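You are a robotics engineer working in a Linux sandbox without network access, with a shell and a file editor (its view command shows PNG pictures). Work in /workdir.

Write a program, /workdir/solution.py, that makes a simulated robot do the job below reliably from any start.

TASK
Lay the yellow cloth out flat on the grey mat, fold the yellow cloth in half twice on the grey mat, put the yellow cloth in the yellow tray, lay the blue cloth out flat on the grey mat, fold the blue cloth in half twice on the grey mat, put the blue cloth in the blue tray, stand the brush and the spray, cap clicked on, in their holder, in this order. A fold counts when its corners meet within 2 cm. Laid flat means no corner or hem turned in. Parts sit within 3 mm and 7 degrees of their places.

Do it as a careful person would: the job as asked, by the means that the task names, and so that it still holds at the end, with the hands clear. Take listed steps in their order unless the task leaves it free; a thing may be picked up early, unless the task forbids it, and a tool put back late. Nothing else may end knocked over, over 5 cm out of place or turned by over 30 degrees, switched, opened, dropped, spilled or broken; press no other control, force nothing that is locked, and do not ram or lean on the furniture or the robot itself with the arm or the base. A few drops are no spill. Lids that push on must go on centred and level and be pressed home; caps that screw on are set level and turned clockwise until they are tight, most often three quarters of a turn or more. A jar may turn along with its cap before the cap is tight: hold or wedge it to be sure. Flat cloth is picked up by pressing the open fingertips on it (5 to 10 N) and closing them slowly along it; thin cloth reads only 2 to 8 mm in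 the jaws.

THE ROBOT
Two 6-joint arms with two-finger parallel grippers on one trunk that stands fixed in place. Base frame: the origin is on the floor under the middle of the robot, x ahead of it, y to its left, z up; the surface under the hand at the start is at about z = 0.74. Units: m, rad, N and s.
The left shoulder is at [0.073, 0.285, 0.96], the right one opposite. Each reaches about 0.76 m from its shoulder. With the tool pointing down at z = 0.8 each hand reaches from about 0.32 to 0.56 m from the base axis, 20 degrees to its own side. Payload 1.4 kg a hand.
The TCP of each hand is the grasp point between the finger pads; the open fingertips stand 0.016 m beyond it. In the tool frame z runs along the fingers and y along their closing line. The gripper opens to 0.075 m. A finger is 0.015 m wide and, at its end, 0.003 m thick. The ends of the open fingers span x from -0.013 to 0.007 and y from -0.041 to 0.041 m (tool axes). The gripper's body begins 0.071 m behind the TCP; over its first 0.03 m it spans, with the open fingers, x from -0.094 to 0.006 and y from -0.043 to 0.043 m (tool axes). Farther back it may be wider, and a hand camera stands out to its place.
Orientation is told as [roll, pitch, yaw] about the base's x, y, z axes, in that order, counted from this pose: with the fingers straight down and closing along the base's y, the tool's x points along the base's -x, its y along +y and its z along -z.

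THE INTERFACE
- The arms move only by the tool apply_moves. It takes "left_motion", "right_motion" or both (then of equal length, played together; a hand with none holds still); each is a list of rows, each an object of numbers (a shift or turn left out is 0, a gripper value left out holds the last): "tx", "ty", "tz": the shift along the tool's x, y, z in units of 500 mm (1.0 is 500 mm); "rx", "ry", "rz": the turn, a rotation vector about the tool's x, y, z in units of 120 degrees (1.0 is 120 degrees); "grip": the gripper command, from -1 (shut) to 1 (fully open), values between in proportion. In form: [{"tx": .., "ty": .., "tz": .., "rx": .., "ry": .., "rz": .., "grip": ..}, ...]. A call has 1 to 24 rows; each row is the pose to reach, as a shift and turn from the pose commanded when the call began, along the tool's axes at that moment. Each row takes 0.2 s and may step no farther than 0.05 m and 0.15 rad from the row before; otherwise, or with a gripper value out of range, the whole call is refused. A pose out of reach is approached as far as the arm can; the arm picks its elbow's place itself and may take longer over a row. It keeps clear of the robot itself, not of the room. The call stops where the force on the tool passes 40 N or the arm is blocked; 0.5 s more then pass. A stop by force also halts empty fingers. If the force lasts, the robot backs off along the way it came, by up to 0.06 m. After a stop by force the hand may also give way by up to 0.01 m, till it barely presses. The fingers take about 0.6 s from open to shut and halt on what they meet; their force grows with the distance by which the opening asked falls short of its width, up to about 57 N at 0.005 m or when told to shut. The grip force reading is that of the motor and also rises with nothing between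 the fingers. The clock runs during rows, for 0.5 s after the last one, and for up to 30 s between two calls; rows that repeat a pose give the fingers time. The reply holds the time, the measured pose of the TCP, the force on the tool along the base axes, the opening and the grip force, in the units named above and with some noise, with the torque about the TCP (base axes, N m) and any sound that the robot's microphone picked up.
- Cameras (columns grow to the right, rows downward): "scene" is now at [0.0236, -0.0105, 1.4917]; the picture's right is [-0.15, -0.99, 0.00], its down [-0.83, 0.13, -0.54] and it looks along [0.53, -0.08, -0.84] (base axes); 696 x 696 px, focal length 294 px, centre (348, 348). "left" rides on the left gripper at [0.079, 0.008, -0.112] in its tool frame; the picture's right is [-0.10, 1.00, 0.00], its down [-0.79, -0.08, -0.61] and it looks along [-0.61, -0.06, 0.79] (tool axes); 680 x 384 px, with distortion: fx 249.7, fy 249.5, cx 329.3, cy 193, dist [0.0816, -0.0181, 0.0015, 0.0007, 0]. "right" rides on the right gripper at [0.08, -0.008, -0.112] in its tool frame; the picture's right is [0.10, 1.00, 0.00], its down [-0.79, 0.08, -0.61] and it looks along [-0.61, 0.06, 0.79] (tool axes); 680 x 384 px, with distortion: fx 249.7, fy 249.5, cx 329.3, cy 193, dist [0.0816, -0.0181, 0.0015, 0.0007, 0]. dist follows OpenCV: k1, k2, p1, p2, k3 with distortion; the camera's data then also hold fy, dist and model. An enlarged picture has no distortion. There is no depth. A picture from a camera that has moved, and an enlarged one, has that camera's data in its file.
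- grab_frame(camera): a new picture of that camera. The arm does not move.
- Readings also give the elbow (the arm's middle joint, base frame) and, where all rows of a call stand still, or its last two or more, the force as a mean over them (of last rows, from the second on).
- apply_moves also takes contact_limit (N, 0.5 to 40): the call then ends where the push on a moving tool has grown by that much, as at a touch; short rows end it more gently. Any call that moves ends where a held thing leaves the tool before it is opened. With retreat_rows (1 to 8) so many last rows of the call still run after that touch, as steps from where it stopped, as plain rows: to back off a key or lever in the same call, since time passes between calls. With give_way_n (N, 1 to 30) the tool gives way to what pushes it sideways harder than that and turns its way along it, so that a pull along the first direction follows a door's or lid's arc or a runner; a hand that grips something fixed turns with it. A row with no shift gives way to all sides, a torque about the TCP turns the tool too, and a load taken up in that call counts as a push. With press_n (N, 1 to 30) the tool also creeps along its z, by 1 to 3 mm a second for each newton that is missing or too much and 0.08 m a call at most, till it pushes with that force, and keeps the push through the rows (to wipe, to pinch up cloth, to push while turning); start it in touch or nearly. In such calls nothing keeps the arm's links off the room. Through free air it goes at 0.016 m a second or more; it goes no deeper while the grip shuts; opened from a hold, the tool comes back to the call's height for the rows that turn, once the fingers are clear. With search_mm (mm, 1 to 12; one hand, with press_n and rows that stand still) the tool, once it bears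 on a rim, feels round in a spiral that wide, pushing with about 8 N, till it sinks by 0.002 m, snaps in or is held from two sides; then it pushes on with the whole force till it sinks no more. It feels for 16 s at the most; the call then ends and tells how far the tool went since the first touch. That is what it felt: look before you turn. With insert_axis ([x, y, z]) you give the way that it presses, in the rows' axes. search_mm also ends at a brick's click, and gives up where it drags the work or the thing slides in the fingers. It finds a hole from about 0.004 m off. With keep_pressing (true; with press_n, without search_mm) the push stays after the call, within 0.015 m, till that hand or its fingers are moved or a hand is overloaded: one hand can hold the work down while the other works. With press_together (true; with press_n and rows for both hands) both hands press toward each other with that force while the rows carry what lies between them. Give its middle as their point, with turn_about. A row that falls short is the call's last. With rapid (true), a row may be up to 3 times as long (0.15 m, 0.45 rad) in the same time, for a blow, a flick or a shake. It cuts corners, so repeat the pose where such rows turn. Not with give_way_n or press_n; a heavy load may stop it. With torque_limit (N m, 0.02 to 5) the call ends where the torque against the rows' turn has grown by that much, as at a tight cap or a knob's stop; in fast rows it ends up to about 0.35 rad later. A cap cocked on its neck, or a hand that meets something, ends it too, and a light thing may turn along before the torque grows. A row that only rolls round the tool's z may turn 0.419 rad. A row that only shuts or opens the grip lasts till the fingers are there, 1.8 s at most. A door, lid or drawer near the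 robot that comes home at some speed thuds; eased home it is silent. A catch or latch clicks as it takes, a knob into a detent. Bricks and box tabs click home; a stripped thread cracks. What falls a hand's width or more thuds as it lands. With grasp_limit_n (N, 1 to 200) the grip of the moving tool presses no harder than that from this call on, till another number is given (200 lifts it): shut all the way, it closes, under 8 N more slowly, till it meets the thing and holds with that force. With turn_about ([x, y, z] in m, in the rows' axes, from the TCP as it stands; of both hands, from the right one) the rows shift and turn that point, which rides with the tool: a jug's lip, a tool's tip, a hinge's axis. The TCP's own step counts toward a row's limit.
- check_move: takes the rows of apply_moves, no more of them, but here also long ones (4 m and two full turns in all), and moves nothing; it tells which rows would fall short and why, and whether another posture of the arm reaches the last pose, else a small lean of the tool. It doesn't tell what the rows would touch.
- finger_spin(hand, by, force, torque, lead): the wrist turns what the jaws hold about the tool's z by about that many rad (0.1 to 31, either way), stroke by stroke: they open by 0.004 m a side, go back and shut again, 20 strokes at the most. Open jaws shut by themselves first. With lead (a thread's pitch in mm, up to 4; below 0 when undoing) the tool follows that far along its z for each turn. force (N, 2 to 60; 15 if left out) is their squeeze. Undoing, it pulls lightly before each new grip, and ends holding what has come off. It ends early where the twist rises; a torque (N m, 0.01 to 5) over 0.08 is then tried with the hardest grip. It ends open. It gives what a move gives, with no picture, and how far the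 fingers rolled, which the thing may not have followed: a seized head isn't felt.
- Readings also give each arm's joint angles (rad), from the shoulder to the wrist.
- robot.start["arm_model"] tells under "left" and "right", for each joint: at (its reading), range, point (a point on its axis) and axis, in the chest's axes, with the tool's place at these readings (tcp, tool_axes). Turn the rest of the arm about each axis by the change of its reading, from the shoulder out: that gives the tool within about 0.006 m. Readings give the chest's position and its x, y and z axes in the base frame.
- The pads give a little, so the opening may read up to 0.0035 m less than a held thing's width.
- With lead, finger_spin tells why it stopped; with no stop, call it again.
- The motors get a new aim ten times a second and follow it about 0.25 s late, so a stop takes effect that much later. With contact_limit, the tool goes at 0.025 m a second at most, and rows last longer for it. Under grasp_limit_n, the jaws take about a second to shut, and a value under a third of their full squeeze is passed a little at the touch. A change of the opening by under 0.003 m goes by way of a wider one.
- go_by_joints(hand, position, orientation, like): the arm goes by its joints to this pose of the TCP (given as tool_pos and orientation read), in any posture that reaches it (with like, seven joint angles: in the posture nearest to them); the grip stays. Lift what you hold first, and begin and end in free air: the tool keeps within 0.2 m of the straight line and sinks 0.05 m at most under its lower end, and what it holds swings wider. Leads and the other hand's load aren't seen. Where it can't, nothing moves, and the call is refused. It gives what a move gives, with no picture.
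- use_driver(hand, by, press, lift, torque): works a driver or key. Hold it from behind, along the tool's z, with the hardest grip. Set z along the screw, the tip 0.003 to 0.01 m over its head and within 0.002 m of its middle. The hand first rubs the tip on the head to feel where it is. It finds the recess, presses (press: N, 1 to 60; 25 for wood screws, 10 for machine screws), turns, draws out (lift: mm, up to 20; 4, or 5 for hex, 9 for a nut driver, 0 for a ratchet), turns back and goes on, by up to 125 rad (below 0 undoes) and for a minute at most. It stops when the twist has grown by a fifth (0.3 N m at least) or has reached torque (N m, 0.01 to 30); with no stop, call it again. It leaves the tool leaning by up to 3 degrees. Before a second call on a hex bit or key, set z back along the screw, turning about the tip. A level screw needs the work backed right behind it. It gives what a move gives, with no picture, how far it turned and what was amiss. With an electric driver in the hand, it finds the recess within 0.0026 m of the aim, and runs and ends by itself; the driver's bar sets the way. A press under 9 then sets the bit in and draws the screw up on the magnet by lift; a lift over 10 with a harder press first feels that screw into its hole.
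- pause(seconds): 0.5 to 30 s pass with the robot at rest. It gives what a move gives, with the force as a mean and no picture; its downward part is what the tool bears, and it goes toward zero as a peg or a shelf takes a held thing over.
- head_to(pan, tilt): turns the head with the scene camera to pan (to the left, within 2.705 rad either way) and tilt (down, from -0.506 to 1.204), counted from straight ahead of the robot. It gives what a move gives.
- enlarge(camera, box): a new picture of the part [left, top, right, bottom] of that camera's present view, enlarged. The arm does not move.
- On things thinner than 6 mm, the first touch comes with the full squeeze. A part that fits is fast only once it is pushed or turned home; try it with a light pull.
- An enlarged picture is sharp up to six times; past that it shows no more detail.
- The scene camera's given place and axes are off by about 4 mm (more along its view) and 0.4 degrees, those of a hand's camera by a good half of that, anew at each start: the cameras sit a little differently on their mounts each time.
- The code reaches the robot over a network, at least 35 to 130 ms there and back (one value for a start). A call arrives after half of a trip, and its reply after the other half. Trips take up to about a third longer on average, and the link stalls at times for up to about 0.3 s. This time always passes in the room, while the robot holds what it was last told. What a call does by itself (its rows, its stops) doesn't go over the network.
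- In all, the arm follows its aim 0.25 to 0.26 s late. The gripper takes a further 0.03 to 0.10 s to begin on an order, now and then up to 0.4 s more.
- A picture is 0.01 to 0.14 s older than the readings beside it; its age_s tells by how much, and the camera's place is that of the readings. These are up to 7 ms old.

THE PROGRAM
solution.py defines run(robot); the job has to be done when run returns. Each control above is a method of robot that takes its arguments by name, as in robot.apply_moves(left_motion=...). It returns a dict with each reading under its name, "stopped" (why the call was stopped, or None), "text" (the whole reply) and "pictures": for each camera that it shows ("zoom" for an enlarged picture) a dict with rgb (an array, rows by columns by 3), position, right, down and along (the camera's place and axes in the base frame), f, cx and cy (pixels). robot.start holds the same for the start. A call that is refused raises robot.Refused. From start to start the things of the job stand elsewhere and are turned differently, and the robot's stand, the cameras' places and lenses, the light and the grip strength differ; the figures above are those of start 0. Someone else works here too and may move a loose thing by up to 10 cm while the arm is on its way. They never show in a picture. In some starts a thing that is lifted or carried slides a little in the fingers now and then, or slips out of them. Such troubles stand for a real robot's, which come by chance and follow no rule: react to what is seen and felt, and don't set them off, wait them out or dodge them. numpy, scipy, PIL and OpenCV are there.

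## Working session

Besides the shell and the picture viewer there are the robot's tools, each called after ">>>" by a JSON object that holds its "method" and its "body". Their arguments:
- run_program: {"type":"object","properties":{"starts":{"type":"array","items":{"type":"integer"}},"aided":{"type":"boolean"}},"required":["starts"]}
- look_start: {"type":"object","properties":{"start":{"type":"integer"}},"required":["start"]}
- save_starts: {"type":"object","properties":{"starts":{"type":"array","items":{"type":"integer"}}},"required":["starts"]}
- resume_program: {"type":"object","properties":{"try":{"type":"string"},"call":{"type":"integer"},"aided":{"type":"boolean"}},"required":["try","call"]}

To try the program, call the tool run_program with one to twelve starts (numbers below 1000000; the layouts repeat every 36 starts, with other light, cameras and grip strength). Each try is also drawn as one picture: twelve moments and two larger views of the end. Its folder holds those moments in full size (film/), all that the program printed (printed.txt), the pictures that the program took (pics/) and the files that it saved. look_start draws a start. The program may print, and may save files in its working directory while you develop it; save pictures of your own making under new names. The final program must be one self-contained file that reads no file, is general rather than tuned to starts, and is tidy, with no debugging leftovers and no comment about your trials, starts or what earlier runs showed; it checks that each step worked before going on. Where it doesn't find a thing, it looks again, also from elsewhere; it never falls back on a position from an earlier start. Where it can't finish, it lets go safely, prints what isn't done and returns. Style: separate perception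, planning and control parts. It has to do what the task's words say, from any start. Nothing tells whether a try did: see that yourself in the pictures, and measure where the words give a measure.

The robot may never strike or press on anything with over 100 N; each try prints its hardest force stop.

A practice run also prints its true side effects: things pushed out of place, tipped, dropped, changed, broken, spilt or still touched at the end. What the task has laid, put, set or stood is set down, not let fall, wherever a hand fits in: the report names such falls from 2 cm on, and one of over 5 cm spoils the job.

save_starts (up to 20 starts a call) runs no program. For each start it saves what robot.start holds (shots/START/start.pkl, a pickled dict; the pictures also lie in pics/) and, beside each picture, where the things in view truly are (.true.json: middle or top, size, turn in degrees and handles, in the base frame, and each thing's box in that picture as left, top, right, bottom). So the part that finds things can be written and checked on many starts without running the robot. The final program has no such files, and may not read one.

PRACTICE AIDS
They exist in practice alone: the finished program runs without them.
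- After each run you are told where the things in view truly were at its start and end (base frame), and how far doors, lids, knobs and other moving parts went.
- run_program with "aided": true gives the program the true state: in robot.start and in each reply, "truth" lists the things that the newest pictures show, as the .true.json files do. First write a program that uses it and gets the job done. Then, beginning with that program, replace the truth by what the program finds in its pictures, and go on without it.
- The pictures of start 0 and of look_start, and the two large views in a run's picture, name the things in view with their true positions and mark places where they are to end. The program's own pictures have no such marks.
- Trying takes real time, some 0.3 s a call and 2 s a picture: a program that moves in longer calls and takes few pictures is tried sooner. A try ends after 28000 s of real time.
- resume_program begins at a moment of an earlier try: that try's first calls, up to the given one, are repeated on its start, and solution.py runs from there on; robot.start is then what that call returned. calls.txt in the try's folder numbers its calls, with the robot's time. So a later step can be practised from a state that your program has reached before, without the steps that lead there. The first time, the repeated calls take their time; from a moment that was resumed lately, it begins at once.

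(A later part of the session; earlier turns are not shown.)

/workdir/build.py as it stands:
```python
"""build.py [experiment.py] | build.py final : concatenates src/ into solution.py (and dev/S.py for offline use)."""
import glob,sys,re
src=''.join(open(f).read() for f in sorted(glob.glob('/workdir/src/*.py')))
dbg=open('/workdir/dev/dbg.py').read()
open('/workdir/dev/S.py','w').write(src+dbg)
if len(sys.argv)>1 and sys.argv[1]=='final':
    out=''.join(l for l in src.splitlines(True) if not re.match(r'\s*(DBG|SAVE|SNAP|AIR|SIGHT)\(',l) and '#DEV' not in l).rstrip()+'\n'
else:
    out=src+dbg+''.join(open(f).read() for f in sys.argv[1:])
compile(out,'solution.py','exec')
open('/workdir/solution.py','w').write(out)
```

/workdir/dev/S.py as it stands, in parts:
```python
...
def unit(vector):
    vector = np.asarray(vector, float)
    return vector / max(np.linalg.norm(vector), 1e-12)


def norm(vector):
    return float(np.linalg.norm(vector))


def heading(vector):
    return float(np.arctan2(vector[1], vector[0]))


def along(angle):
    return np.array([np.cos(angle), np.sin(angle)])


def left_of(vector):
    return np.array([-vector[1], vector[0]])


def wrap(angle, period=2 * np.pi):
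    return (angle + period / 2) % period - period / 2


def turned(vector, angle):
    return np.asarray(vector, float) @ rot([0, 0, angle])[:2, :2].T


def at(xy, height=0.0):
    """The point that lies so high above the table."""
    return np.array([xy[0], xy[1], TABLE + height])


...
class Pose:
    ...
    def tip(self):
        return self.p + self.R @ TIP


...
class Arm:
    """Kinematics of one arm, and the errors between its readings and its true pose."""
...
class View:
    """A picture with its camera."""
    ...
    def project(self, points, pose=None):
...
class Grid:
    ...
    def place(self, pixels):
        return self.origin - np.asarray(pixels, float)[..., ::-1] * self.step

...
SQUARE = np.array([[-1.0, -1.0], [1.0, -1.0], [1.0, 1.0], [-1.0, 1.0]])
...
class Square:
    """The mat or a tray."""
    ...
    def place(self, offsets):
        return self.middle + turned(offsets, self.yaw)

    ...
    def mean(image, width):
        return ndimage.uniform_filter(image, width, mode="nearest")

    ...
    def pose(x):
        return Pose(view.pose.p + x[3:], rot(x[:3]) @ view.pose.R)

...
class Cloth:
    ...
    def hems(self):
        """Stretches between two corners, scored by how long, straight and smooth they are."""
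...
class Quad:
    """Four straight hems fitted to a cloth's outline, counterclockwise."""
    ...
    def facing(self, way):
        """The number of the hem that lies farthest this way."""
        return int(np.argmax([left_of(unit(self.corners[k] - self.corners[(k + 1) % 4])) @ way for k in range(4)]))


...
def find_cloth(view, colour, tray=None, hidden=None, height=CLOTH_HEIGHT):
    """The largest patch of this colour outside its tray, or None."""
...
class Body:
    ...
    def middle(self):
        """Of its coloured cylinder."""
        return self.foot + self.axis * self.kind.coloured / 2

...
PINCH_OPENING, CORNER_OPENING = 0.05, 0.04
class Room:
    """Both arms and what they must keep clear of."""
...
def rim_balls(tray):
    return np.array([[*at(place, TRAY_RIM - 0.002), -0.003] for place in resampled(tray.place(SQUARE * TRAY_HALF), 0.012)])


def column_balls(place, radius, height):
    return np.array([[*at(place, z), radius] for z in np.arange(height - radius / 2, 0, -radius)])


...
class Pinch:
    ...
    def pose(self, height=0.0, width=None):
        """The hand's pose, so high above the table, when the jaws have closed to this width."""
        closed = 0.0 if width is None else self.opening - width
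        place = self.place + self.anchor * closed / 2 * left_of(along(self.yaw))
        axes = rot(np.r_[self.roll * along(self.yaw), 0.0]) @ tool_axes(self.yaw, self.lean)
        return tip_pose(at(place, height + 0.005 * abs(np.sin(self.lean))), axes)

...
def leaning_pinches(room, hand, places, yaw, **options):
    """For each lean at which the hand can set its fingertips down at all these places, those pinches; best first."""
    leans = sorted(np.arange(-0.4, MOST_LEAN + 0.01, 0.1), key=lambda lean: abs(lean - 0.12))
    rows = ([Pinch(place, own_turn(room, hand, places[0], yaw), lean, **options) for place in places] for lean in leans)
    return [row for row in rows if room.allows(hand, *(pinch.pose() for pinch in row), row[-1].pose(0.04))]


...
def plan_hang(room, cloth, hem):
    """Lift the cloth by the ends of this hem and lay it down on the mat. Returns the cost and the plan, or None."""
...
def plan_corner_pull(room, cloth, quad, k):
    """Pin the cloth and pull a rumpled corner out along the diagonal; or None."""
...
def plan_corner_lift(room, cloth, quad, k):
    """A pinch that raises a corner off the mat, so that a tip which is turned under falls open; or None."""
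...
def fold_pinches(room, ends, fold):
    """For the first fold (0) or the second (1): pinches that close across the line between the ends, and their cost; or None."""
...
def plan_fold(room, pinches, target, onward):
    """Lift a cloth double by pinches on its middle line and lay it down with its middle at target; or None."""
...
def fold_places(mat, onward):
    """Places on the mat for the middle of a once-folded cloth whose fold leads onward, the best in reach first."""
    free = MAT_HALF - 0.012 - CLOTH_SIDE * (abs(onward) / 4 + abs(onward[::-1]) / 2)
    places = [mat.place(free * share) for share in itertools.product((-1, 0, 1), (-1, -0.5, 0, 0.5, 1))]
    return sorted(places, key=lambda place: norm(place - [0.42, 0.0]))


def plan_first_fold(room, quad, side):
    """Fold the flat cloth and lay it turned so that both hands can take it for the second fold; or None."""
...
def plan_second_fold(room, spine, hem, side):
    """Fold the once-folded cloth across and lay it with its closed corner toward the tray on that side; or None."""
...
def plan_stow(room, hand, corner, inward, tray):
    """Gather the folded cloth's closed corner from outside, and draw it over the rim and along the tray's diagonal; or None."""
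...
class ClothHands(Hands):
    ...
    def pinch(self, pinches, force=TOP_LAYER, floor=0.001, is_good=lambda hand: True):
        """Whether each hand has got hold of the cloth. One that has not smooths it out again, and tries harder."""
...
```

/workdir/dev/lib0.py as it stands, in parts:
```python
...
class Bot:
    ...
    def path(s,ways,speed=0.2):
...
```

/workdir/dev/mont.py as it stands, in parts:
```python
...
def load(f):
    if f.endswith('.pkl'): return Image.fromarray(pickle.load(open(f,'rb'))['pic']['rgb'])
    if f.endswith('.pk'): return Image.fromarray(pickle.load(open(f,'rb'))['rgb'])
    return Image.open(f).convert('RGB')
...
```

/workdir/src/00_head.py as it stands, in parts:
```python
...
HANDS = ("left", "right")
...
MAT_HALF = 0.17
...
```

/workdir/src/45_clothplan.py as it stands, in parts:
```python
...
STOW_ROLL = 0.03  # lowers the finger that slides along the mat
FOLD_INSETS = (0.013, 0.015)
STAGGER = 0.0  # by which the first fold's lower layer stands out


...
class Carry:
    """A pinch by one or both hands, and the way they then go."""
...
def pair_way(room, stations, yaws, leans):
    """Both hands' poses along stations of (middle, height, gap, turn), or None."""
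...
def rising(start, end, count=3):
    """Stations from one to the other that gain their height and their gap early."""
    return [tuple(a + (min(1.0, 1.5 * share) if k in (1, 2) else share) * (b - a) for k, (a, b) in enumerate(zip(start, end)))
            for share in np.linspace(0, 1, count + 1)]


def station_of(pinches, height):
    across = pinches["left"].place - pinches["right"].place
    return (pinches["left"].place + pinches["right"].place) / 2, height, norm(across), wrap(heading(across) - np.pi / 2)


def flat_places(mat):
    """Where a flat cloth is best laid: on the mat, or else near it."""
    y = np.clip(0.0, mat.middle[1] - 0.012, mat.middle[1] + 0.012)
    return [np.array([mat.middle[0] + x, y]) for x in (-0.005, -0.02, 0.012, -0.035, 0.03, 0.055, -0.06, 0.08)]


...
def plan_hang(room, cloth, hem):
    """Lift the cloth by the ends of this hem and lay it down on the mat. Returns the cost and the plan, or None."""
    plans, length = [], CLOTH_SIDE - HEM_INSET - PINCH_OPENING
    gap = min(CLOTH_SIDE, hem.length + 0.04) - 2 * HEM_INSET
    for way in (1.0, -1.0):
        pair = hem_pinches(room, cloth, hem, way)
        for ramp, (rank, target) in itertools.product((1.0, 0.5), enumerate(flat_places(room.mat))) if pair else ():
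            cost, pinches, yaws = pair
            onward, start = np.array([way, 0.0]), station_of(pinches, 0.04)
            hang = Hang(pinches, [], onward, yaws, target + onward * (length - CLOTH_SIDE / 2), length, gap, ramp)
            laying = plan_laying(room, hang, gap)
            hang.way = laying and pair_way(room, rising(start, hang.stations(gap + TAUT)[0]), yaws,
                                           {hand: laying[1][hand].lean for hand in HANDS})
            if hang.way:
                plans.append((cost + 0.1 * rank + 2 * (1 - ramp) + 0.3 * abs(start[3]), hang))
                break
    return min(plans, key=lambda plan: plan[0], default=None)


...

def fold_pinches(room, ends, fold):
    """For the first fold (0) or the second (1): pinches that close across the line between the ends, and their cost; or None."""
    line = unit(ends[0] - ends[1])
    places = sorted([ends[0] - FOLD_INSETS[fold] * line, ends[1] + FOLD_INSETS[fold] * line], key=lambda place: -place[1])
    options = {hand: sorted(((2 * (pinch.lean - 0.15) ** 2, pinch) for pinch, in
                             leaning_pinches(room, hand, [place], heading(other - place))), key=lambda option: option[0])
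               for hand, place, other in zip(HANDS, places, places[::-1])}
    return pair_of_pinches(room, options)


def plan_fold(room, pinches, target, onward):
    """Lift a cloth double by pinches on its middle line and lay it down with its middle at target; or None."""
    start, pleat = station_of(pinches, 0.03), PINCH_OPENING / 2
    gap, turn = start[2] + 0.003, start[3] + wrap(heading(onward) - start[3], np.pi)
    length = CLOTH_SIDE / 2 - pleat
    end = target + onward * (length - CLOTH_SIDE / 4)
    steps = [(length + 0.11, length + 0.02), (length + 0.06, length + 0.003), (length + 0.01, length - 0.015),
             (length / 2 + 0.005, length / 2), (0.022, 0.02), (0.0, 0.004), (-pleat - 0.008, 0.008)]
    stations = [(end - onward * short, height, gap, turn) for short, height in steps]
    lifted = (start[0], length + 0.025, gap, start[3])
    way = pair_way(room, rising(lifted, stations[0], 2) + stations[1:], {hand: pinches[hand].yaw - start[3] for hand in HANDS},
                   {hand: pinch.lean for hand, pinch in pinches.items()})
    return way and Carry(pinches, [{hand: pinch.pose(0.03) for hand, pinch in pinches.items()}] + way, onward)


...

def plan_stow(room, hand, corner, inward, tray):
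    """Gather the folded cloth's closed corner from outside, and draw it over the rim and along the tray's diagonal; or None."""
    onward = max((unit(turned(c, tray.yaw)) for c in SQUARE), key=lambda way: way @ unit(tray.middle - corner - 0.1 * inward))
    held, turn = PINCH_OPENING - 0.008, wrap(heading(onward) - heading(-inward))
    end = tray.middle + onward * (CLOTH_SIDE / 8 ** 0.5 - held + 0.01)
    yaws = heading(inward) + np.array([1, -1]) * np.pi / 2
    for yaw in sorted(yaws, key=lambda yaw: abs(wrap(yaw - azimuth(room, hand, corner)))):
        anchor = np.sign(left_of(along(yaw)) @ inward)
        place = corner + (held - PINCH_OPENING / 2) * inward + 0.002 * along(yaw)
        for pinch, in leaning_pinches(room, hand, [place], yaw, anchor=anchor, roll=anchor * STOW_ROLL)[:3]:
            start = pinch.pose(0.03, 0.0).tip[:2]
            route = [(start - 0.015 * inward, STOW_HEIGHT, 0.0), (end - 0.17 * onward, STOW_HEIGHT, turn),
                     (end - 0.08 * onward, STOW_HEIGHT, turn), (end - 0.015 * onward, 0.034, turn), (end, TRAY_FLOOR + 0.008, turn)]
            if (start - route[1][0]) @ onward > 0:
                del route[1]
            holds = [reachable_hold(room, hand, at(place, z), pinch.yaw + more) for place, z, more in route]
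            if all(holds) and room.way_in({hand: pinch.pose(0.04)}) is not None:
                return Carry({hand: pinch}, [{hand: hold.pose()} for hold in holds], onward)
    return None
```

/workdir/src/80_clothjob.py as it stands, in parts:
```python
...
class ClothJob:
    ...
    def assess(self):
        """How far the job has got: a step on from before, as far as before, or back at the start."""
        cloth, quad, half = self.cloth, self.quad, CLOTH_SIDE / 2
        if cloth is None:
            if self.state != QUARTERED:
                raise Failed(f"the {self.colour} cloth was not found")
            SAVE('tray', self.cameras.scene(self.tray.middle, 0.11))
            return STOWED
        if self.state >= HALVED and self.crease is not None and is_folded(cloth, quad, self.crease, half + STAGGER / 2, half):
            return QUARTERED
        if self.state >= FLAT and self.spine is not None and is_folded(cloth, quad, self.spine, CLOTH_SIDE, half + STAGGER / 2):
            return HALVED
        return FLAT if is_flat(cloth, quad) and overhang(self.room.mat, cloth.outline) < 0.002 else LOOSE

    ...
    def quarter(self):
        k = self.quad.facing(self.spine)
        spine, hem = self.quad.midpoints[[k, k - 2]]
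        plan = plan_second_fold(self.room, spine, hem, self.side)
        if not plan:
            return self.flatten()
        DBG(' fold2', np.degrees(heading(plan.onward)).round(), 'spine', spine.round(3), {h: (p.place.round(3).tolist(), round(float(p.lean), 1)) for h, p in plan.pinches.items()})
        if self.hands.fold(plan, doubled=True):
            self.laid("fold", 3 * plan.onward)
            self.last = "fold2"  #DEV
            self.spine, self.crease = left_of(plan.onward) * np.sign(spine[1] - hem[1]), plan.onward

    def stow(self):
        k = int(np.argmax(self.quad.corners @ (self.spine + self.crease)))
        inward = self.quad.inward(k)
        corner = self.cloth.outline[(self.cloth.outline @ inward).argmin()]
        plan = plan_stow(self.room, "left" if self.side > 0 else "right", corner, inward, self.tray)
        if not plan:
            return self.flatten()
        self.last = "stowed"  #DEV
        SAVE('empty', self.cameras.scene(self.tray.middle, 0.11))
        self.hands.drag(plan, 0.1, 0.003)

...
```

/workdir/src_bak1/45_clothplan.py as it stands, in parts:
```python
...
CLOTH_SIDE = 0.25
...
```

```bash
cd /workdir && cat > dev/t_feas.py <<'EOF'
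"""Feasibility of the cloth plans over all layouts, with synthetic cloths."""
import sys,json,time,os
sys.path.insert(0,'/workdir/dev'); from S import *
os.chdir('/tmp')
def synth(corners):
    mid=np.mean(corners,0)
    v=View(dict(rgb=np.zeros((400,400,3),np.uint8),position=[*mid,1.74],right=[0,-1,0],down=[-1,0,0],along=[0,0,-1],f=1000,cx=200,cy=200))
    cv2.fillPoly(v.rgb,[np.round(v.project([at(c,0.002) for c in corners])*8).astype(np.int32)],(230,190,30),shift=3)
    c=find_cloth(v,'yellow'); return c,Quad(c)
def rect(mid,yaw,a,b): return np.array([mid+turned(s*[a/2,b/2],yaw) for s in SQUARE])
def layout(no):
    T={t['name']:t for t in json.load(open(f'/workdir/shots/{no}/pics/000_scene.true.json'))['things']}
    mat=Square(np.array(T['grey mat']['top'][:2]),0.0); room=Room({h:Arm(h) for h in HANDS},mat)
    trays={s:Square(mat.place([0.14,0.272*s]),0.0) for s in (1,-1)}
    for s in trays: room.things[f't{s}']=rim_balls(trays[s])
    for n,r,h in (('screen spray',0.016,0.092),('dust brush',0.013,0.094),('spray cap',0.012,0.029)):
        if n in T: room.things[n]=column_balls(T[n]['centre'][:2],r,h)
    return mat,room,trays,T
if __name__=='__main__':
  nos=[int(a) for a in sys.argv[1:]] or range(36)
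  for no in nos:
    mat,room,trays,T=layout(no); t=time.time(); out=[]
    cl,q=synth(rect(mat.middle,0.02,0.25,0.25)); plans=[plan_hang(room,cl,h) for h in sorted(cl.hems(),key=lambda h:heading(h.ends.mean(0)-cl.middle)) if h.score>0]
    out+=['hang',[p and (int(p[1].onward[0]),p[1].ramp,int(round((p[1].end[0]-p[1].onward[0]*(p[1].length-0.125)-mat.middle[0])*1e3))) for p in plans]]
    out+=['lift',''.join('y' if plan_corner_lift(room,cl,q,k) else '-' for k in range(4)),'pull',''.join('y' if plan_corner_pull(room,cl,q,k) else '-' for k in range(4))]
    for side in (1,-1):
        p=plan_first_fold(room,q,side); out+=['| f1',p and int(round(np.degrees(heading(p.onward))))]
        if not p: continue
        ends=np.mean([p.way[-2][h].tip[:2] for h in HANDS],0); mid=ends-p.onward*(0.1-0.0625)
        p2=plan_second_fold(room,mid+0.0625*p.onward,mid-0.0625*p.onward,side); out+=['f2',p2 and int(round(np.degrees(heading(p2.onward))))]
        if not p2: continue
        ends=np.mean([p2.way[-2][h].tip[:2] for h in HANDS],0); mid=ends-p2.onward*(0.1-0.0625); spine=left_of(p2.onward)*np.sign(p.onward[1])
        corner=mid+0.0625*(spine+p2.onward); p3=plan_stow(room,'left' if side>0 else 'right',corner,-unit(spine+p2.onward),trays[side])
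        out+=['st',p3 and (int(round(np.degrees(heading(p3.onward)))),round(float(list(p3.pinches.values())[0].lean),1))]
    print(no,mat.middle,*out,f'{time.time()-t:.0f}s',flush=True)
EOF
(python3 dev/t_feas.py $(seq 0 17) > /tmp/f1.txt 2>&1 &) ; python3 dev/t_feas.py $(seq 18 35) > /tmp/f2.txt 2>&1; sleep 20; cat /tmp/f1.txt /tmp/f2.txt
```

```text
0 [0.433 0.01 ] hang [(-1, 1.0, -5), None, (1, 1.0, -5), None] lift yyyy pull yyyy | f1 60 f2 0 st (45, 0.1) | f1 -60 f2 0 st (-45, 0.2) 10s
1 [0.433 0.11 ] hang [(-1, 1.0, -5), None, (1, 1.0, -5), None] lift yyyy pull yyyy | f1 60 f2 0 st (45, 0.1) | f1 -70 f2 0 st (-45, 0.4) 11s
2 [0.533 0.11 ] hang [(-1, 1.0, -5), None, None, (-1, 1.0, -20)] lift yy-y pull yy-y | f1 -80 f2 52 st (45, 0.5) | f1 -80 f2 0 st (-45, 0.5) 11s
3 [0.483 0.11 ] hang [(-1, 1.0, -5), (1, 1.0, -35), (1, 1.0, -5), (-1, 1.0, -5)] lift yyyy pull yyyy | f1 60 f2 0 st (45, 0.1) | f1 -70 f2 0 st (-45, 0.3) 7s
4 [ 0.533 -0.04 ] hang [(-1, 1.0, -5), (-1, 1.0, -5), (1, 1.0, -5), (-1, 1.0, -5)] lift yyyy pull yyyy | f1 80 f2 0 st (45, 0.4) | f1 -80 f2 0 st (-45, 0.2) 6s
5 [0.383 0.01 ] hang [(-1, 1.0, -5), None, (1, 1.0, -5), None] lift yyyy pull --yy | f1 None | f1 None 74s
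6 [0.483 0.01 ] hang [(-1, 1.0, -5), (-1, 1.0, -5), (1, 1.0, -5), (-1, 1.0, -5)] lift yyyy pull yyyy | f1 60 f2 0 st (45, 0.1) | f1 -60 f2 0 st (-45, 0.1) 7s
7 [0.483 0.01 ] hang [(-1, 1.0, -5), (-1, 1.0, -5), (1, 1.0, -5), (-1, 1.0, -5)] lift yyyy pull yyyy | f1 60 f2 0 st (45, 0.1) | f1 -60 f2 0 st (-45, 0.1) 8s
8 [0.483 0.06 ] hang [(-1, 1.0, -5), (-1, 1.0, 12), (1, 1.0, -5), (-1, 1.0, -5)] lift yyyy pull yyyy | f1 60 f2 0 st (45, 0.1) | f1 -70 f2 0 st (-45, 0.2) 7s
9 [0.483 0.06 ] hang [(-1, 1.0, -5), (-1, 1.0, 12), (1, 1.0, -5), (-1, 1.0, -5)] lift yyyy pull yyyy | f1 60 f2 0 st (45, 0.1) | f1 -70 f2 0 st (-45, 0.2) 7s
10 [0.433 0.16 ] hang [(-1, 1.0, -5), None, (1, 1.0, -5), None] lift yyyy pull yyyy | f1 60 f2 0 st (45, 0.1) | f1 60 f2 -52 st None 11s
11 [0.433 0.11 ] hang [(-1, 1.0, -5), None, (1, 1.0, -5), None] lift yyyy pull yyyy | f1 60 f2 0 st (45, 0.1) | f1 -70 f2 0 st (-45, 0.4) 8s
12 [0.433 0.06 ] hang [(-1, 1.0, -5), None, (1, 1.0, -5), None] lift yyyy pull yyyy | f1 60 f2 0 st (45, 0.1) | f1 -60 f2 0 st (-45, 0.3) 8s
18 [0.433 0.06 ] hang [(-1, 1.0, -5), None, (1, 1.0, -5), None] lift yyyy pull yyyy | f1 60 f2 0 st (45, 0.1) | f1 -60 f2 0 st (-45, 0.3) 8s
19 [0.483 0.06 ] hang [(-1, 1.0, -5), (-1, 1.0, 12), (1, 1.0, -5), (-1, 1.0, -5)] lift yyyy pull yyyy | f1 60 f2 0 st (45, 0.1) | f1 -70 f2 0 st (-45, 0.2) 7s
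20 [0.433 0.06 ] hang [(-1, 1.0, -5), None, (1, 1.0, -5), None] lift yyyy pull yyyy | f1 60 f2 0 st (45, 0.1) | f1 -60 f2 0 st (-45, 0.3) 9s
21 [0.433 0.11 ] hang [(-1, 1.0, -5), None, (1, 1.0, -5), None] lift yyyy pull yyyy | f1 60 f2 0 st (45, 0.1) | f1 -70 f2 0 st (-45, 0.4) 9s
22 [0.433 0.01 ] hang [(-1, 1.0, -5), None, (1, 1.0, -5), None] lift yyyy pull yyyy | f1 60 f2 0 st (45, 0.1) | f1 -60 f2 0 st (-45, 0.2) 8s
23 [0.533 0.01 ] hang [(-1, 1.0, -5), (-1, 1.0, -5), (1, 1.0, -5), (-1, 1.0, -5)] lift yyyy pull yyyy | f1 80 f2 0 st (45, 0.3) | f1 -80 f2 0 st (-45, 0.3) 7s
24 [0.533 0.01 ] hang [(-1, 1.0, -5), (-1, 1.0, -5), (1, 1.0, -5), (-1, 1.0, -5)] lift yyyy pull yyyy | f1 80 f2 0 st (45, 0.3) | f1 -80 f2 0 st (-45, 0.3) 7s
25 [0.533 0.01 ] hang [(-1, 1.0, -5), (-1, 1.0, -5), (1, 1.0, -5), (-1, 1.0, -5)] lift yyyy pull yyyy | f1 80 f2 0 st (45, 0.3) | f1 -80 f2 0 st (-45, 0.3) 7s
26 [0.483 0.06 ] hang [(-1, 1.0, -5), (-1, 1.0, 12), (1, 1.0, -5), (-1, 1.0, -5)] lift yyyy pull yyyy | f1 60 f2 0 st (45, 0.1) | f1 -70 f2 0 st (-45, 0.2) 7s
27 [0.533 0.11 ] hang [(-1, 1.0, -5), None, None, (-1, 1.0, -20)] lift yy-y pull yy-y | f1 -80 f2 52 st (45, 0.5) | f1 -80 f2 0 st (-45, 0.5) 12s
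28 [0.433 0.11 ] hang [(-1, 1.0, -5), None, (1, 1.0, -5), None] lift yyyy pull yyyy | f1 60 f2 0 st (45, 0.1) | f1 -70 f2 0 st (-45, 0.4) 8s
29 [0.483 0.01 ] hang [(-1, 1.0, -5), (-1, 1.0, -5), (1, 1.0, -5), (-1, 1.0, -5)] lift yyyy pull yyyy | f1 60 f2 0 st (45, 0.1) | f1 -60 f2 0 st (-45, 0.1) 9s
30 [0.433 0.01 ] hang [(-1, 1.0, -5), None, (1, 1.0, -5), None] lift yyyy pull yyyy | f1 60 f2 0 st (45, 0.1) | f1 -60 f2 0 st (-45, 0.2) 9s
31 [0.483 0.16 ] hang [(-1, 1.0, -5), (1, 1.0, -60), None, None] lift yyyy pull yyyy | f1 80 f2 0 st (45, 0.1) | f1 80 f2 -52 st None 15s
32 [0.433 0.01 ] hang [(-1, 1.0, -5), None, (1, 1.0, -5), None] lift yyyy pull yyyy | f1 60 f2 0 st (45, 0.1) | f1 -60 f2 0 st (-45, 0.2) 10s
33 [0.533 0.01 ] hang [(-1, 1.0, -5), (-1, 1.0, -5), (1, 1.0, -5), (-1, 1.0, -5)] lift yyyy pull yyyy | f1 80 f2 0 st (45, 0.3) | f1 -80 f2 0 st (-45, 0.3) 7s
34 [0.483 0.06 ] hang [(-1, 1.0, -5), (-1, 1.0, 12), (1, 1.0, -5), (-1, 1.0, -5)] lift yyyy pull yyyy | f1 60 f2 0 st (45, 0.1) | f1 -70 f2 0 st (-45, 0.2) 7s
35 [0.433 0.11 ] hang [(-1, 1.0, -5), None, (1, 1.0, -5), None] lift yyyy pull yyyy | f1 60 f2 0 st (45, 0.1) | f1 -70 f2 0 st (-45, 0.4) 8s
```

```bash
cd /workdir && cat /tmp/f1.txt | tail -5; cat > /tmp/t.py <<'EOF'
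import sys; sys.path.insert(0,'/workdir/dev')
from t_feas import *
mat,room,trays,T=layout(5)
for dx in (0,0.02):
  cl,q=synth(rect(mat.middle+[dx,0],0.02,0.25,0.25))
  k=q.facing(np.array([0.,1.])); pair=fold_pinches(room,q.midpoints[[k,k-2]],0); print(pair)
for ang in (30,40,50,60,70,80,90):
    a=np.radians(ang); res=[]
    for target in fold_places(mat,along(a))[:6]:
        second=target+np.outer([1,-1],along(a))*0.0625
        res.append(((target-mat.middle).round(3).tolist(),[bool(fold_pinches(room,second+[s,0],1)) for s in (0.008,-0.008)],bool(plan_fold(room,pair[1],target,along(a)))))
    print(ang,res)
EOF
python3 /tmp/t.py
```

```text
10 [0.433 0.16 ] hang [(-1, 1.0, -5), None, (1, 1.0, -5), None] lift yyyy pull yyyy | f1 60 f2 0 st (45, 0.1) | f1 60 f2 -52 st None 11s
11 [0.433 0.11 ] hang [(-1, 1.0, -5), None, (1, 1.0, -5), None] lift yyyy pull yyyy | f1 60 f2 0 st (45, 0.1) | f1 -70 f2 0 st (-45, 0.4) 8s
12 [0.433 0.06 ] hang [(-1, 1.0, -5), None, (1, 1.0, -5), None] lift yyyy pull yyyy | f1 60 f2 0 st (45, 0.1) | f1 -60 f2 0 st (-45, 0.3) 8s
13 [0.533 0.11 ] hang [(-1, 1.0, -5), None, None, (-1, 1.0, -20)] lift yy-y pull yy-y | f1 -80 f2 52 st (45, 0.5) | f1 -80 f2 0 st (-45, 0.5) 9s
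14 [ 0.483 -0.04 ] hang [(-1, 1.0, -5), (-1, 1.0, -5), (1, 1.0, -5), (-1, 1.0, -5)] lift yyyy pull yyyy | f1 70 f2 0 st (45, 0.2) | f1 -60 f2 0 st (-45, 0.1) 7s
(np.float64(0.00999999999999994), {'left': Pinch(place=array([0.3809, 0.1233]), yaw=-1.5518426592215686, lean=np.float64(0.19999999999999984), opening=0.05, anchor=0.0, roll=0.0), 'right': Pinch(place=array([ 0.3851, -0.1032]), yaw=1.5897499943682247, lean=np.float64(0.19999999999999984), opening=0.05, anchor=0.0, roll=0.0)})
(np.float64(0.00999999999999994), {'left': Pinch(place=array([0.4009, 0.1233]), yaw=-1.5518428932208725, lean=np.float64(0.19999999999999984), opening=0.05, anchor=0.0, roll=0.0), 'right': Pinch(place=array([ 0.4051, -0.1032]), yaw=1.5897497603689206, lean=np.float64(0.19999999999999984), opening=0.05, anchor=0.0, roll=0.0)})
30 [([0.041, -0.009], [False, False], False), ([0.041, -0.018], [False, False], False), ([0.041, 0.0], [False, False], False), ([0.041, 0.009], [False, False], False), ([0.041, 0.018], [False, False], False), ([0.0, -0.009], [False, False], False)]
40 [([0.03, -0.011], [True, True], False), ([0.03, 0.0], [False, True], False), ([0.03, -0.022], [True, True], False), ([0.03, 0.011], [False, False], False), ([0.03, 0.022], [False, False], False), ([0.0, -0.011], [True, True], False)]
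50 [([0.022, -0.015], [True, True], False), ([0.022, 0.0], [True, True], False), ([0.022, -0.03], [True, True], False), ([0.022, 0.015], [True, True], False), ([0.0, -0.015], [True, True], False), ([0.0, 0.0], [True, True], False)]
60 [([0.018, 0.0], [True, True], False), ([0.018, -0.021], [True, True], False), ([0.018, 0.021], [True, True], False), ([0.018, -0.041], [True, True], False), ([0.0, 0.0], [True, True], False), ([0.0, -0.021], [True, True], False)]
70 [([0.019, 0.0], [True, True], False), ([0.019, -0.028], [True, True], False), ([0.0, 0.0], [True, True], False), ([0.0, -0.028], [True, True], False), ([0.019, 0.028], [True, True], False), ([0.019, -0.057], [True, True], False)]
80 [([0.024, 0.0], [True, True], False), ([0.024, -0.037], [True, True], False), ([0.0, 0.0], [True, True], False), ([0.0, -0.037], [True, True], False), ([0.024, 0.037], [True, True], False), ([0.0, 0.037], [True, True], False)]
90 [([0.033, 0.0], [True, True], False), ([0.033, -0.048], [True, True], False), ([0.0, 0.0], [True, True], False), ([0.0, -0.048], [True, True], False), ([0.033, 0.048], [True, True], False), ([0.0, 0.048], [True, True], False)]
```

```bash
cd /workdir && cat > /tmp/t.py <<'EOF'
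import sys; sys.path.insert(0,'/workdir/dev')
from t_feas import *
for no in (10,31):
  mat,room,trays,T=layout(no); side=-1
  cl,q=synth(rect(mat.middle,0.02,0.25,0.25))
  k=q.facing(np.array([0.,1.])); pair=fold_pinches(room,q.midpoints[[k,k-2]],0); print(pair)
  for ang in (-40,-50,-60,-70,-80,-90,-110,-120):
    a=np.radians(ang); res=[]
    for target in fold_places(mat,along(a))[:5]:
        second=target+np.outer([1,-1],along(a))*0.0625
        res.append(((target-mat.middle).round(3).tolist(),[int(bool(fold_pinches(room,second+[s,0],1))) for s in (0.008,-0.008)],int(bool(plan_fold(room,pair[1],target,along(a))))))
    print(ang,res)
  p=plan_first_fold(room,q,side)
  ends=np.mean([p.way[-2][h].tip[:2] for h in HANDS],0); mid=ends-p.onward*(0.1-0.0625)
  p2=plan_second_fold(room,mid+0.0625*p.onward,mid-0.0625*p.onward,side)
  ends=np.mean([p2.way[-2][h].tip[:2] for h in HANDS],0); mid=ends-p2.onward*(0.1-0.0625); spine=left_of(p2.onward)*np.sign(p.onward[1])
  corner=mid+0.0625*(spine+p2.onward); inward=-unit(spine+p2.onward); print(mid-mat.middle,corner,inward)
  for yaw in heading(inward)+np.array([1,-1])*np.pi/2:
    print(yaw,[round(x[0].lean,1) for x in leaning_pinches(room,'right',[corner+0.017*inward],yaw)])
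EOF
python3 /tmp/t.py
```

```text
(np.float64(0.00999999999999994), {'left': Pinch(place=array([0.4309, 0.2733]), yaw=-1.5518428932758381, lean=np.float64(0.19999999999999984), opening=0.05, anchor=0.0, roll=0.0), 'right': Pinch(place=array([0.4351, 0.0468]), yaw=1.5897497603139552, lean=np.float64(0.19999999999999984), opening=0.05, anchor=0.0, roll=0.0)})
-40 [([0.0, -0.022], [0, 0], 0), ([-0.03, -0.022], [0, 0], 0), ([0.03, -0.022], [0, 0], 1), ([0.0, -0.011], [0, 0], 0), ([-0.03, -0.011], [0, 0], 0)]
-50 [([-0.022, -0.03], [0, 0], 0), ([0.0, -0.03], [0, 0], 0), ([0.022, -0.03], [0, 0], 1), ([-0.022, -0.015], [0, 0], 0), ([0.0, -0.015], [0, 0], 0)]
-60 [([-0.018, -0.041], [0, 1], 0), ([0.0, -0.041], [0, 0], 1), ([0.018, -0.041], [0, 0], 1), ([-0.018, -0.021], [0, 0], 0), ([0.0, -0.021], [0, 0], 0)]
-70 [([-0.019, -0.057], [1, 1], 0), ([0.0, -0.057], [1, 1], 0), ([0.019, -0.057], [0, 1], 1), ([-0.019, -0.028], [1, 1], 0), ([0.0, -0.028], [0, 1], 0)]
-80 [([-0.024, -0.075], [1, 1], 0), ([0.0, -0.075], [1, 1], 0), ([0.024, -0.075], [1, 1], 0), ([-0.024, -0.037], [1, 1], 0), ([0.0, -0.037], [1, 1], 0)]
-90 [([0.0, -0.095], [1, 1], 0), ([-0.033, -0.095], [1, 1], 0), ([0.033, -0.095], [1, 1], 0), ([0.0, -0.048], [1, 1], 0), ([-0.033, -0.048], [1, 1], 0)]
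-110 [([-0.019, -0.057], [1, 1], 0), ([0.0, -0.057], [1, 1], 0), ([0.019, -0.057], [1, 1], 0), ([-0.019, -0.028], [1, 1], 0), ([0.0, -0.028], [1, 1], 0)]
-120 [([-0.018, -0.041], [1, 1], 0), ([0.0, -0.041], [1, 1], 0), ([0.018, -0.041], [1, 1], 0), ([-0.018, -0.021], [1, 1], 0), ([0.0, -0.021], [1, 1], 0)]
[0.05 0.  ] [0.5708 0.1499] [-0.9934  0.1144]
4.5977871437821385 []
1.456194490192345 []
(np.float64(0.24999999999999964), {'left': Pinch(place=array([0.4809, 0.2733]), yaw=-1.551842423242384, lean=np.float64(0.19999999999999984), opening=0.05, anchor=0.0, roll=0.0), 'right': Pinch(place=array([0.4851, 0.0468]), yaw=1.5897502303474094, lean=np.float64(0.4999999999999998), opening=0.05, anchor=0.0, roll=0.0)})
-40 [([-0.03, -0.022], [0, 0], 0), ([0.0, -0.022], [0, 0], 1), ([-0.03, -0.011], [0, 0], 0), ([0.0, -0.011], [0, 0], 1), ([-0.03, 0.0], [0, 0], 0)]
-50 [([-0.022, -0.03], [0, 0], 1), ([0.0, -0.03], [0, 0], 1), ([-0.022, -0.015], [0, 0], 1), ([0.022, -0.03], [0, 0], 1), ([0.0, -0.015], [0, 0], 1)]
-60 [([-0.018, -0.041], [0, 0], 0), ([0.0, -0.041], [0, 0], 1), ([0.018, -0.041], [0, 0], 1), ([-0.018, -0.021], [0, 0], 0), ([0.0, -0.021], [0, 0], 0)]
-70 [([-0.019, -0.057], [0, 0], 0), ([0.0, -0.057], [0, 0], 0), ([0.019, -0.057], [0, 0], 0), ([-0.019, -0.028], [0, 0], 0), ([0.0, -0.028], [0, 0], 0)]
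-80 [([-0.024, -0.075], [1, 1], 0), ([0.0, -0.075], [1, 1], 0), ([0.024, -0.075], [0, 1], 0), ([-0.024, -0.037], [1, 1], 0), ([0.0, -0.037], [0, 1], 0)]
-90 [([-0.033, -0.095], [1, 1], 0), ([0.0, -0.095], [1, 1], 0), ([0.033, -0.095], [1, 1], 0), ([-0.033, -0.048], [1, 1], 0), ([0.0, -0.048], [1, 1], 0)]
-110 [([-0.019, -0.057], [1, 1], 0), ([0.0, -0.057], [1, 1], 0), ([0.019, -0.057], [1, 1], 0), ([-0.019, -0.028], [1, 1], 0), ([0.0, -0.028], [1, 1], 0)]
-120 [([-0.018, -0.041], [1, 1], 0), ([0.0, -0.041], [1, 1], 0), ([0.018, -0.041], [0, 1], 0), ([-0.018, -0.021], [1, 1], 0), ([0.0, -0.021], [1, 1], 0)]
[ 0.02 -0.05] [0.5908 0.0999] [-0.9934  0.1144]
4.5977871437821385 []
1.456194490192345 []
```

```bash
cd /workdir && python3 - <<'EOF'
p='/workdir/src/45_clothplan.py'; s=open(p).read()
a=s.index("def plan_fold(room"); b=s.index("def plan_stow(")
new='''def plan_fold(room, pinches, target, onward, ramp):
    """Lift a cloth double by pinches on its middle line and lay it down with its middle at target; or None."""
    start, pleat = station_of(pinches, 0.03), PINCH_OPENING / 2
    gap, turn = start[2] + 0.003, start[3] + wrap(heading(onward) - start[3], np.pi)
    length = CLOTH_SIDE / 2 - pleat
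    end = target + onward * (length - CLOTH_SIDE / 4)
    steps = [(length + 0.11 * ramp, length + 0.02), (length + 0.06 * ramp, length + 0.003), (length + 0.01 * ramp, length - 0.015),
             (length / 2 + 0.005, length / 2), (0.022, 0.02), (0.0, 0.004), (-pleat - 0.008, 0.008)]
    stations = [(end - onward * short, height, gap, turn) for short, height in steps]
    yaws, leans = ({hand: value(pinch) for hand, pinch in pinches.items()}
                   for value in (lambda pinch: pinch.yaw - start[3], lambda pinch: pinch.lean))
    way = (pair_way(room, stations[:1], yaws, leans) and pair_way(room, stations[-1:], yaws, leans)
           and pair_way(room, rising((start[0], length + 0.025, gap, start[3]), stations[0], 2) + stations[1:], yaws, leans))
    return way and Carry(pinches, [{hand: pinch.pose(0.03) for hand, pinch in pinches.items()}] + way, onward)


def fold_places(mat, onward, length):
    """Places on the mat for the middle of a folded cloth, so long, whose fold leads onward; the best in reach first."""
    free = MAT_HALF - 0.012 - CLOTH_SIDE * abs(onward) / 4 - length * abs(onward[::-1]) / 2
    places = [mat.place(free * share) for share in itertools.product((-1, -0.5, 0, 0.5, 1), repeat=2)]
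    return sorted(places, key=lambda place: norm(place - [0.42, 0.0]))


def plan_first_fold(room, quad, side):
    """Fold the flat cloth and lay it turned so that both hands can take it for the second fold; or None."""
    k = quad.facing(np.array([0.0, 1.0]))
    pair = fold_pinches(room, quad.midpoints[[k, k - 2]])
    for way, ramp, angle in itertools.product((side, -side), RAMPS, np.radians([60, 70, 80, 120, 110, 100, 50, 90])) if pair else ():
        onward, places = along(way * angle), []
        for place in fold_places(room.mat, onward, CLOTH_SIDE):
            places += [place] * all(norm(place - other) > 0.017 for other in places)
        for target in places[:5]:
            plan = plan_fold(room, pair[1], target, onward, ramp)
            second = target + np.outer([1, -1], onward) * CLOTH_SIDE / 4
            if plan and all(fold_pinches(room, second + [shift, 0]) for shift in (0.008, -0.008)):
                return plan
    return None


def plan_second_fold(room, spine, hem, tray):
    """Fold the once-folded cloth across, and lay it so that it can be drawn to the tray by its closed corner; or None."""
    pair = fold_pinches(room, [spine, hem])
    side, closed = np.sign(tray.middle[1] - room.mat.middle[1]), np.sign(spine[1] - hem[1]) * np.pi / 4
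    for ramp, angle in itertools.product(RAMPS, side * np.radians([45, 60, 25, 10, -10]) - closed) if pair else ():
        outward = along(angle + closed)
        places = fold_places(room.mat, along(angle), CLOTH_SIDE / 2)
        for target in sorted(places, key=lambda place: norm(place - room.mat.place([-0.04, 0.05 * side]))):
            plan = plan_fold(room, pair[1], target, along(angle), ramp)
            if plan and plan_stow(room, target + (CLOTH_SIDE / 8 ** 0.5 + 0.008) * outward, -outward, tray):
                return plan
    return None


'''
s=s[:a]+new+s[b:]
s=s.replace('''def plan_stow(room, hand, corner, inward, tray):
    """Gather the folded cloth's closed corner from outside, and draw it over the rim and along the tray's diagonal; or None."""
''','''def plan_stow(room, corner, inward, tray):
    """Gather the folded cloth's closed corner from outside, and draw it over the rim and along the tray's diagonal; or None."""
    hand = "left" if tray.middle[1] > room.mat.middle[1] else "right"
''')
s=s.replace('''def fold_pinches(room, ends, fold):
    """For the first fold (0) or the second (1): pinches that close across the line between the ends, and their cost; or None."""
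    line = unit(ends[0] - ends[1])
    places = sorted([ends[0] - FOLD_INSETS[fold] * line, ends[1] + FOLD_INSETS[fold] * line], key=lambda place: -place[1])''','''def fold_pinches(room, ends):
    """Pinches that close across the line between these ends, and their cost; or None."""
    inset = FOLD_INSET * unit(ends[0] - ends[1])
    places = sorted([ends[0] - inset, ends[1] + inset], key=lambda place: -place[1])''')
s=s.replace('''FOLD_INSETS = (0.013, 0.015)
STAGGER = 0.0  # by which the first fold's lower layer stands out
''','''FOLD_INSET = 0.014
RAMPS = (1.0, 0.55)  # shares of the full run-up for a shallow touchdown
''')
s=s.replace("itertools.product((1.0, 0.5), enumerate(flat_places(room.mat)))","itertools.product(RAMPS, enumerate(flat_places(room.mat)))")
open(p,'w').write(s)
p='/workdir/src/80_clothjob.py'; s=open(p).read()
s=s.replace("half + STAGGER / 2","half").replace('plan_stow(self.room, "left" if self.side > 0 else "right", corner','plan_stow(self.room, corner').replace("plan_second_fold(self.room, spine, hem, self.side)","plan_second_fold(self.room, spine, hem, self.tray)")
open(p,'w').write(s)
p='/workdir/dev/t_feas.py'; s=open(p).read()
s=s[:s.index("if __name__")]+'''def grid_layout(x,y):
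    mat=Square(np.array([x,y]),0.0); room=Room({h:Arm(h) for h in HANDS},mat)
    trays={s:Square(mat.place([0.14,0.272*s]),0.0) for s in (1,-1)}
    for s in trays: room.things[f't{s}']=rim_balls(trays[s])
    return mat,room,trays
def ramp_of(p): return round((norm(np.mean([p.way[-7][h].tip[:2]-p.way[-2][h].tip[:2] for h in HANDS],0))-0.1)/0.11,1)
if __name__=='__main__':
  for x,y in itertools.product([float(a) for a in sys.argv[1:]],(-0.04,0.01,0.06,0.11,0.16)):
    mat,room,trays=grid_layout(x,y); t=time.time(); out=[]
    cl,q=synth(rect(mat.middle,0.02,0.25,0.25))
    for side in (1,-1):
        p=plan_first_fold(room,q,side); out+=['| f1',p and (int(round(np.degrees(heading(p.onward)))),ramp_of(p))]
        if not p: continue
        ends=np.mean([p.way[-2][h].tip[:2] for h in HANDS],0); mid=ends-p.onward*(0.1-0.0625)
        p2=plan_second_fold(room,mid+0.0625*p.onward,mid-0.0625*p.onward,trays[side]); out+=['f2',p2 and (int(round(np.degrees(heading(p2.onward)))),ramp_of(p2))]
        if not p2: continue
        ends=np.mean([p2.way[-2][h].tip[:2] for h in HANDS],0); mid=ends-p2.onward*(0.1-0.0625); spine=left_of(p2.onward)*np.sign(p.onward[1])
        corner=mid+0.0625*(spine+p2.onward); p3=plan_stow(room,corner,-unit(spine+p2.onward),trays[side])
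        out+=[(mid-mat.middle).round(2),'st',p3 and (int(round(np.degrees(heading(p3.onward)))),round(float(list(p3.pinches.values())[0].lean),1))]
    print(mat.middle,*out,f'{time.time()-t:.0f}s',flush=True)
'''
open(p,'w').write(s)
EOF
python3 build.py dev/e12.py; (python3 dev/t_feas.py 0.383 0.483 > /tmp/f1.txt 2>&1 &) ; python3 dev/t_feas.py 0.433 0.533 > /tmp/f2.txt 2>&1; sleep 20; cat /tmp/f1.txt /tmp/f2.txt
```

```text
[ 0.383 -0.04 ] | f1 (-60, 0.6) f2 (70, 0.5) [0.08 0.04] st (45, 0.4) | f1 (-60, 0.6) f2 (0, 1.0) [ 0.05 -0.05] st (-45, 0.1) 25s
[0.383 0.01 ] | f1 (60, 0.6) f2 (0, 1.0) [0.05 0.05] st (45, 0.1) | f1 (-60, 0.6) f2 (0, 1.0) [ 0.05 -0.05] st (-45, 0.1) 6s
[0.383 0.06 ] | f1 (60, 0.6) f2 (0, 1.0) [0.05 0.05] st (45, 0.1) | f1 (60, 0.6) f2 (-70, 1.0) [0.08 0.  ] st (-45, 0.5) 14s
[0.383 0.11 ] | f1 (60, 0.5) f2 (0, 1.0) [0.05 0.05] st (45, 0.1) | f1 (60, 0.5) f2 (-70, 1.0) [ 0.08 -0.04] st (-45, 0.6) 13s
[ 0.433 -0.04 ] | f1 (60, 1.0) f2 (0, 1.0) [0.   0.05] st (45, 0.2) | f1 (-60, 1.0) f2 (0, 1.0) [ 0.   -0.05] st (-45, 0.1) 2s
[0.433 0.01 ] | f1 (60, 1.0) f2 (0, 1.0) [0.   0.05] st (45, 0.1) | f1 (-60, 1.0) f2 (0, 1.0) [ 0.   -0.05] st (-45, 0.1) 2s
[0.433 0.06 ] | f1 (60, 1.0) f2 (0, 1.0) [0.   0.05] st (45, 0.1) | f1 (-60, 1.0) f2 (0, 1.0) [ 0.   -0.05] st (-45, 0.2) 2s
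[0.433 0.11 ] | f1 (60, 1.0) f2 (0, 1.0) [0.   0.05] st (45, 0.1) | f1 (-120, 1.0) f2 (0, 1.0) [ 0.   -0.05] st (-45, 0.3) 4s
[0.433 0.16 ] | f1 (60, 1.0) f2 (0, 1.0) [0.   0.05] st (45, 0.1) | f1 (60, 1.0) f2 None 25s
[ 0.533 -0.04 ] | f1 (80, 1.0) f2 (0, 1.0) [-0.05  0.05] st (45, 0.4) | f1 (-80, 1.0) f2 (0, 1.0) [-0.05 -0.05] st (-45, 0.2) 5s
[0.533 0.01 ] | f1 (80, 1.0) f2 (0, 1.0) [-0.05  0.05] st (45, 0.3) | f1 (-80, 1.0) f2 (0, 1.0) [-0.05 -0.05] st (-45, 0.3) 6s
[0.533 0.06 ] | f1 (80, 1.0) f2 (0, 1.0) [-0.05  0.05] st (45, 0.2) | f1 (-80, 1.0) f2 (0, 1.0) [-0.05 -0.05] st (-45, 0.4) 4s
[0.533 0.11 ] | f1 (100, 1.0) f2 (0, 1.0) [-0.05  0.05] st (45, 0.1) | f1 (-80, 1.0) f2 (0, 1.0) [-0.05 -0.05] st (-45, 0.5) 5s
[0.533 0.16 ] | f1 None | f1 None 0s
```

```bash
cd /workdir && sleep 30; cat /tmp/f1.txt | tail -6; cat > /tmp/t.py <<'EOF'
import sys; sys.path.insert(0,'/workdir/dev')
from t_feas import *
for xy in ((0.433,0.16),(0.483,0.16)):
  mat,room,trays=grid_layout(*xy)
  cl,q=synth(rect(mat.middle,0.02,0.25,0.25))
  k=q.facing(np.array([0.,1.])); pair=fold_pinches(room,q.midpoints[[k,k-2]])
  for ang in (-60,-70,-80,-90,-100,-110,-120,-130):
    a=np.radians(ang); res=[]; free=MAT_HALF-0.012-CLOTH_SIDE*abs(along(a))/4-CLOTH_SIDE*abs(along(a)[::-1])/2
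    for sx in (-1,0,1):
        target=mat.place(free*[sx,-1])
        second=target+np.outer([1,-1],along(a))*0.0625
        res.append(((target-mat.middle).round(3).tolist(),[int(bool(fold_pinches(room,second+[s,0]))) for s in (0.008,-0.008)],[int(bool(plan_fold(room,pair[1],target,along(a),r))) for r in (1,0.55,0.2)]))
    print(ang,res)
EOF
python3 /tmp/t.py
```

```text
[0.383 0.16 ] | f1 (60, 0.6) f2 (0, 1.0) [0.05 0.05] st (45, 0.1) | f1 (60, 0.6) f2 None 19s
[ 0.483 -0.04 ] | f1 (70, 1.0) f2 (0, 1.0) [-0.05  0.05] st (45, 0.2) | f1 (-60, 1.0) f2 (0, 1.0) [-0.05 -0.05] st (-45, 0.1) 3s
[0.483 0.01 ] | f1 (60, 1.0) f2 (0, 1.0) [-0.05  0.05] st (45, 0.1) | f1 (-60, 1.0) f2 (0, 1.0) [-0.05 -0.05] st (-45, 0.1) 2s
[0.483 0.06 ] | f1 (60, 1.0) f2 (0, 1.0) [-0.05  0.05] st (45, 0.1) | f1 (-70, 1.0) f2 (0, 1.0) [-0.05 -0.05] st (-45, 0.2) 3s
[0.483 0.11 ] | f1 (60, 1.0) f2 (0, 1.0) [-0.05  0.05] st (45, 0.1) | f1 (-70, 1.0) f2 (0, 1.0) [-0.05 -0.05] st (-45, 0.3) 2s
[0.483 0.16 ] | f1 (80, 1.0) f2 (0, 1.0) [-0.05  0.05] st (45, 0.1) | f1 (-120, 0.5) f2 (0, 1.0) [-0.05 -0.05] st (-45, 0.4) 5s
-60 [([-0.018, -0.041], [0, 1], [0, 0, 0]), ([0.0, -0.041], [0, 0], [1, 1, 1]), ([0.018, -0.041], [0, 0], [1, 1, 1])]
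-70 [([-0.019, -0.057], [1, 1], [0, 0, 0]), ([0.0, -0.057], [1, 1], [0, 0, 0]), ([0.019, -0.057], [0, 1], [0, 0, 0])]
-80 [([-0.024, -0.075], [1, 1], [0, 0, 0]), ([0.0, -0.075], [1, 1], [0, 0, 0]), ([0.024, -0.075], [1, 1], [0, 0, 0])]
-90 [([-0.033, -0.095], [1, 1], [0, 0, 0]), ([0.0, -0.095], [1, 1], [0, 0, 0]), ([0.033, -0.095], [1, 1], [0, 0, 0])]
-100 [([-0.024, -0.075], [1, 1], [0, 0, 0]), ([0.0, -0.075], [1, 1], [0, 0, 0]), ([0.024, -0.075], [1, 1], [0, 0, 0])]
-110 [([-0.019, -0.057], [1, 1], [0, 0, 0]), ([0.0, -0.057], [1, 1], [0, 0, 0]), ([0.019, -0.057], [1, 1], [0, 0, 0])]
-120 [([-0.018, -0.041], [1, 1], [0, 0, 0]), ([0.0, -0.041], [1, 1], [0, 1, 1]), ([0.018, -0.041], [1, 1], [0, 0, 0])]
-130 [([-0.022, -0.03], [0, 0], [1, 1, 1]), ([0.0, -0.03], [0, 0], [1, 1, 1]), ([0.022, -0.03], [0, 0], [0, 1, 1])]
-60 [([-0.018, -0.041], [0, 0], [0, 0, 0]), ([0.0, -0.041], [0, 0], [0, 1, 1]), ([0.018, -0.041], [0, 0], [1, 1, 1])]
-70 [([-0.019, -0.057], [0, 0], [0, 0, 0]), ([0.0, -0.057], [0, 0], [0, 0, 0]), ([0.019, -0.057], [0, 0], [0, 1, 1])]
-80 [([-0.024, -0.075], [1, 1], [0, 0, 0]), ([0.0, -0.075], [1, 1], [0, 0, 0]), ([0.024, -0.075], [0, 1], [1, 1, 1])]
-90 [([-0.033, -0.095], [1, 1], [0, 0, 0]), ([0.0, -0.095], [1, 1], [0, 0, 0]), ([0.033, -0.095], [1, 1], [0, 0, 0])]
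-100 [([-0.024, -0.075], [1, 1], [0, 0, 0]), ([0.0, -0.075], [1, 1], [0, 0, 0]), ([0.024, -0.075], [1, 1], [0, 0, 0])]
-110 [([-0.019, -0.057], [1, 1], [0, 0, 1]), ([0.0, -0.057], [1, 1], [0, 0, 0]), ([0.019, -0.057], [1, 1], [0, 0, 0])]
-120 [([-0.018, -0.041], [1, 1], [0, 1, 1]), ([0.0, -0.041], [1, 1], [0, 0, 1]), ([0.018, -0.041], [0, 1], [0, 0, 0])]
-130 [([-0.022, -0.03], [0, 0], [0, 1, 1]), ([0.0, -0.03], [0, 0], [0, 1, 1]), ([0.022, -0.03], [0, 0], [0, 0, 0])]
```

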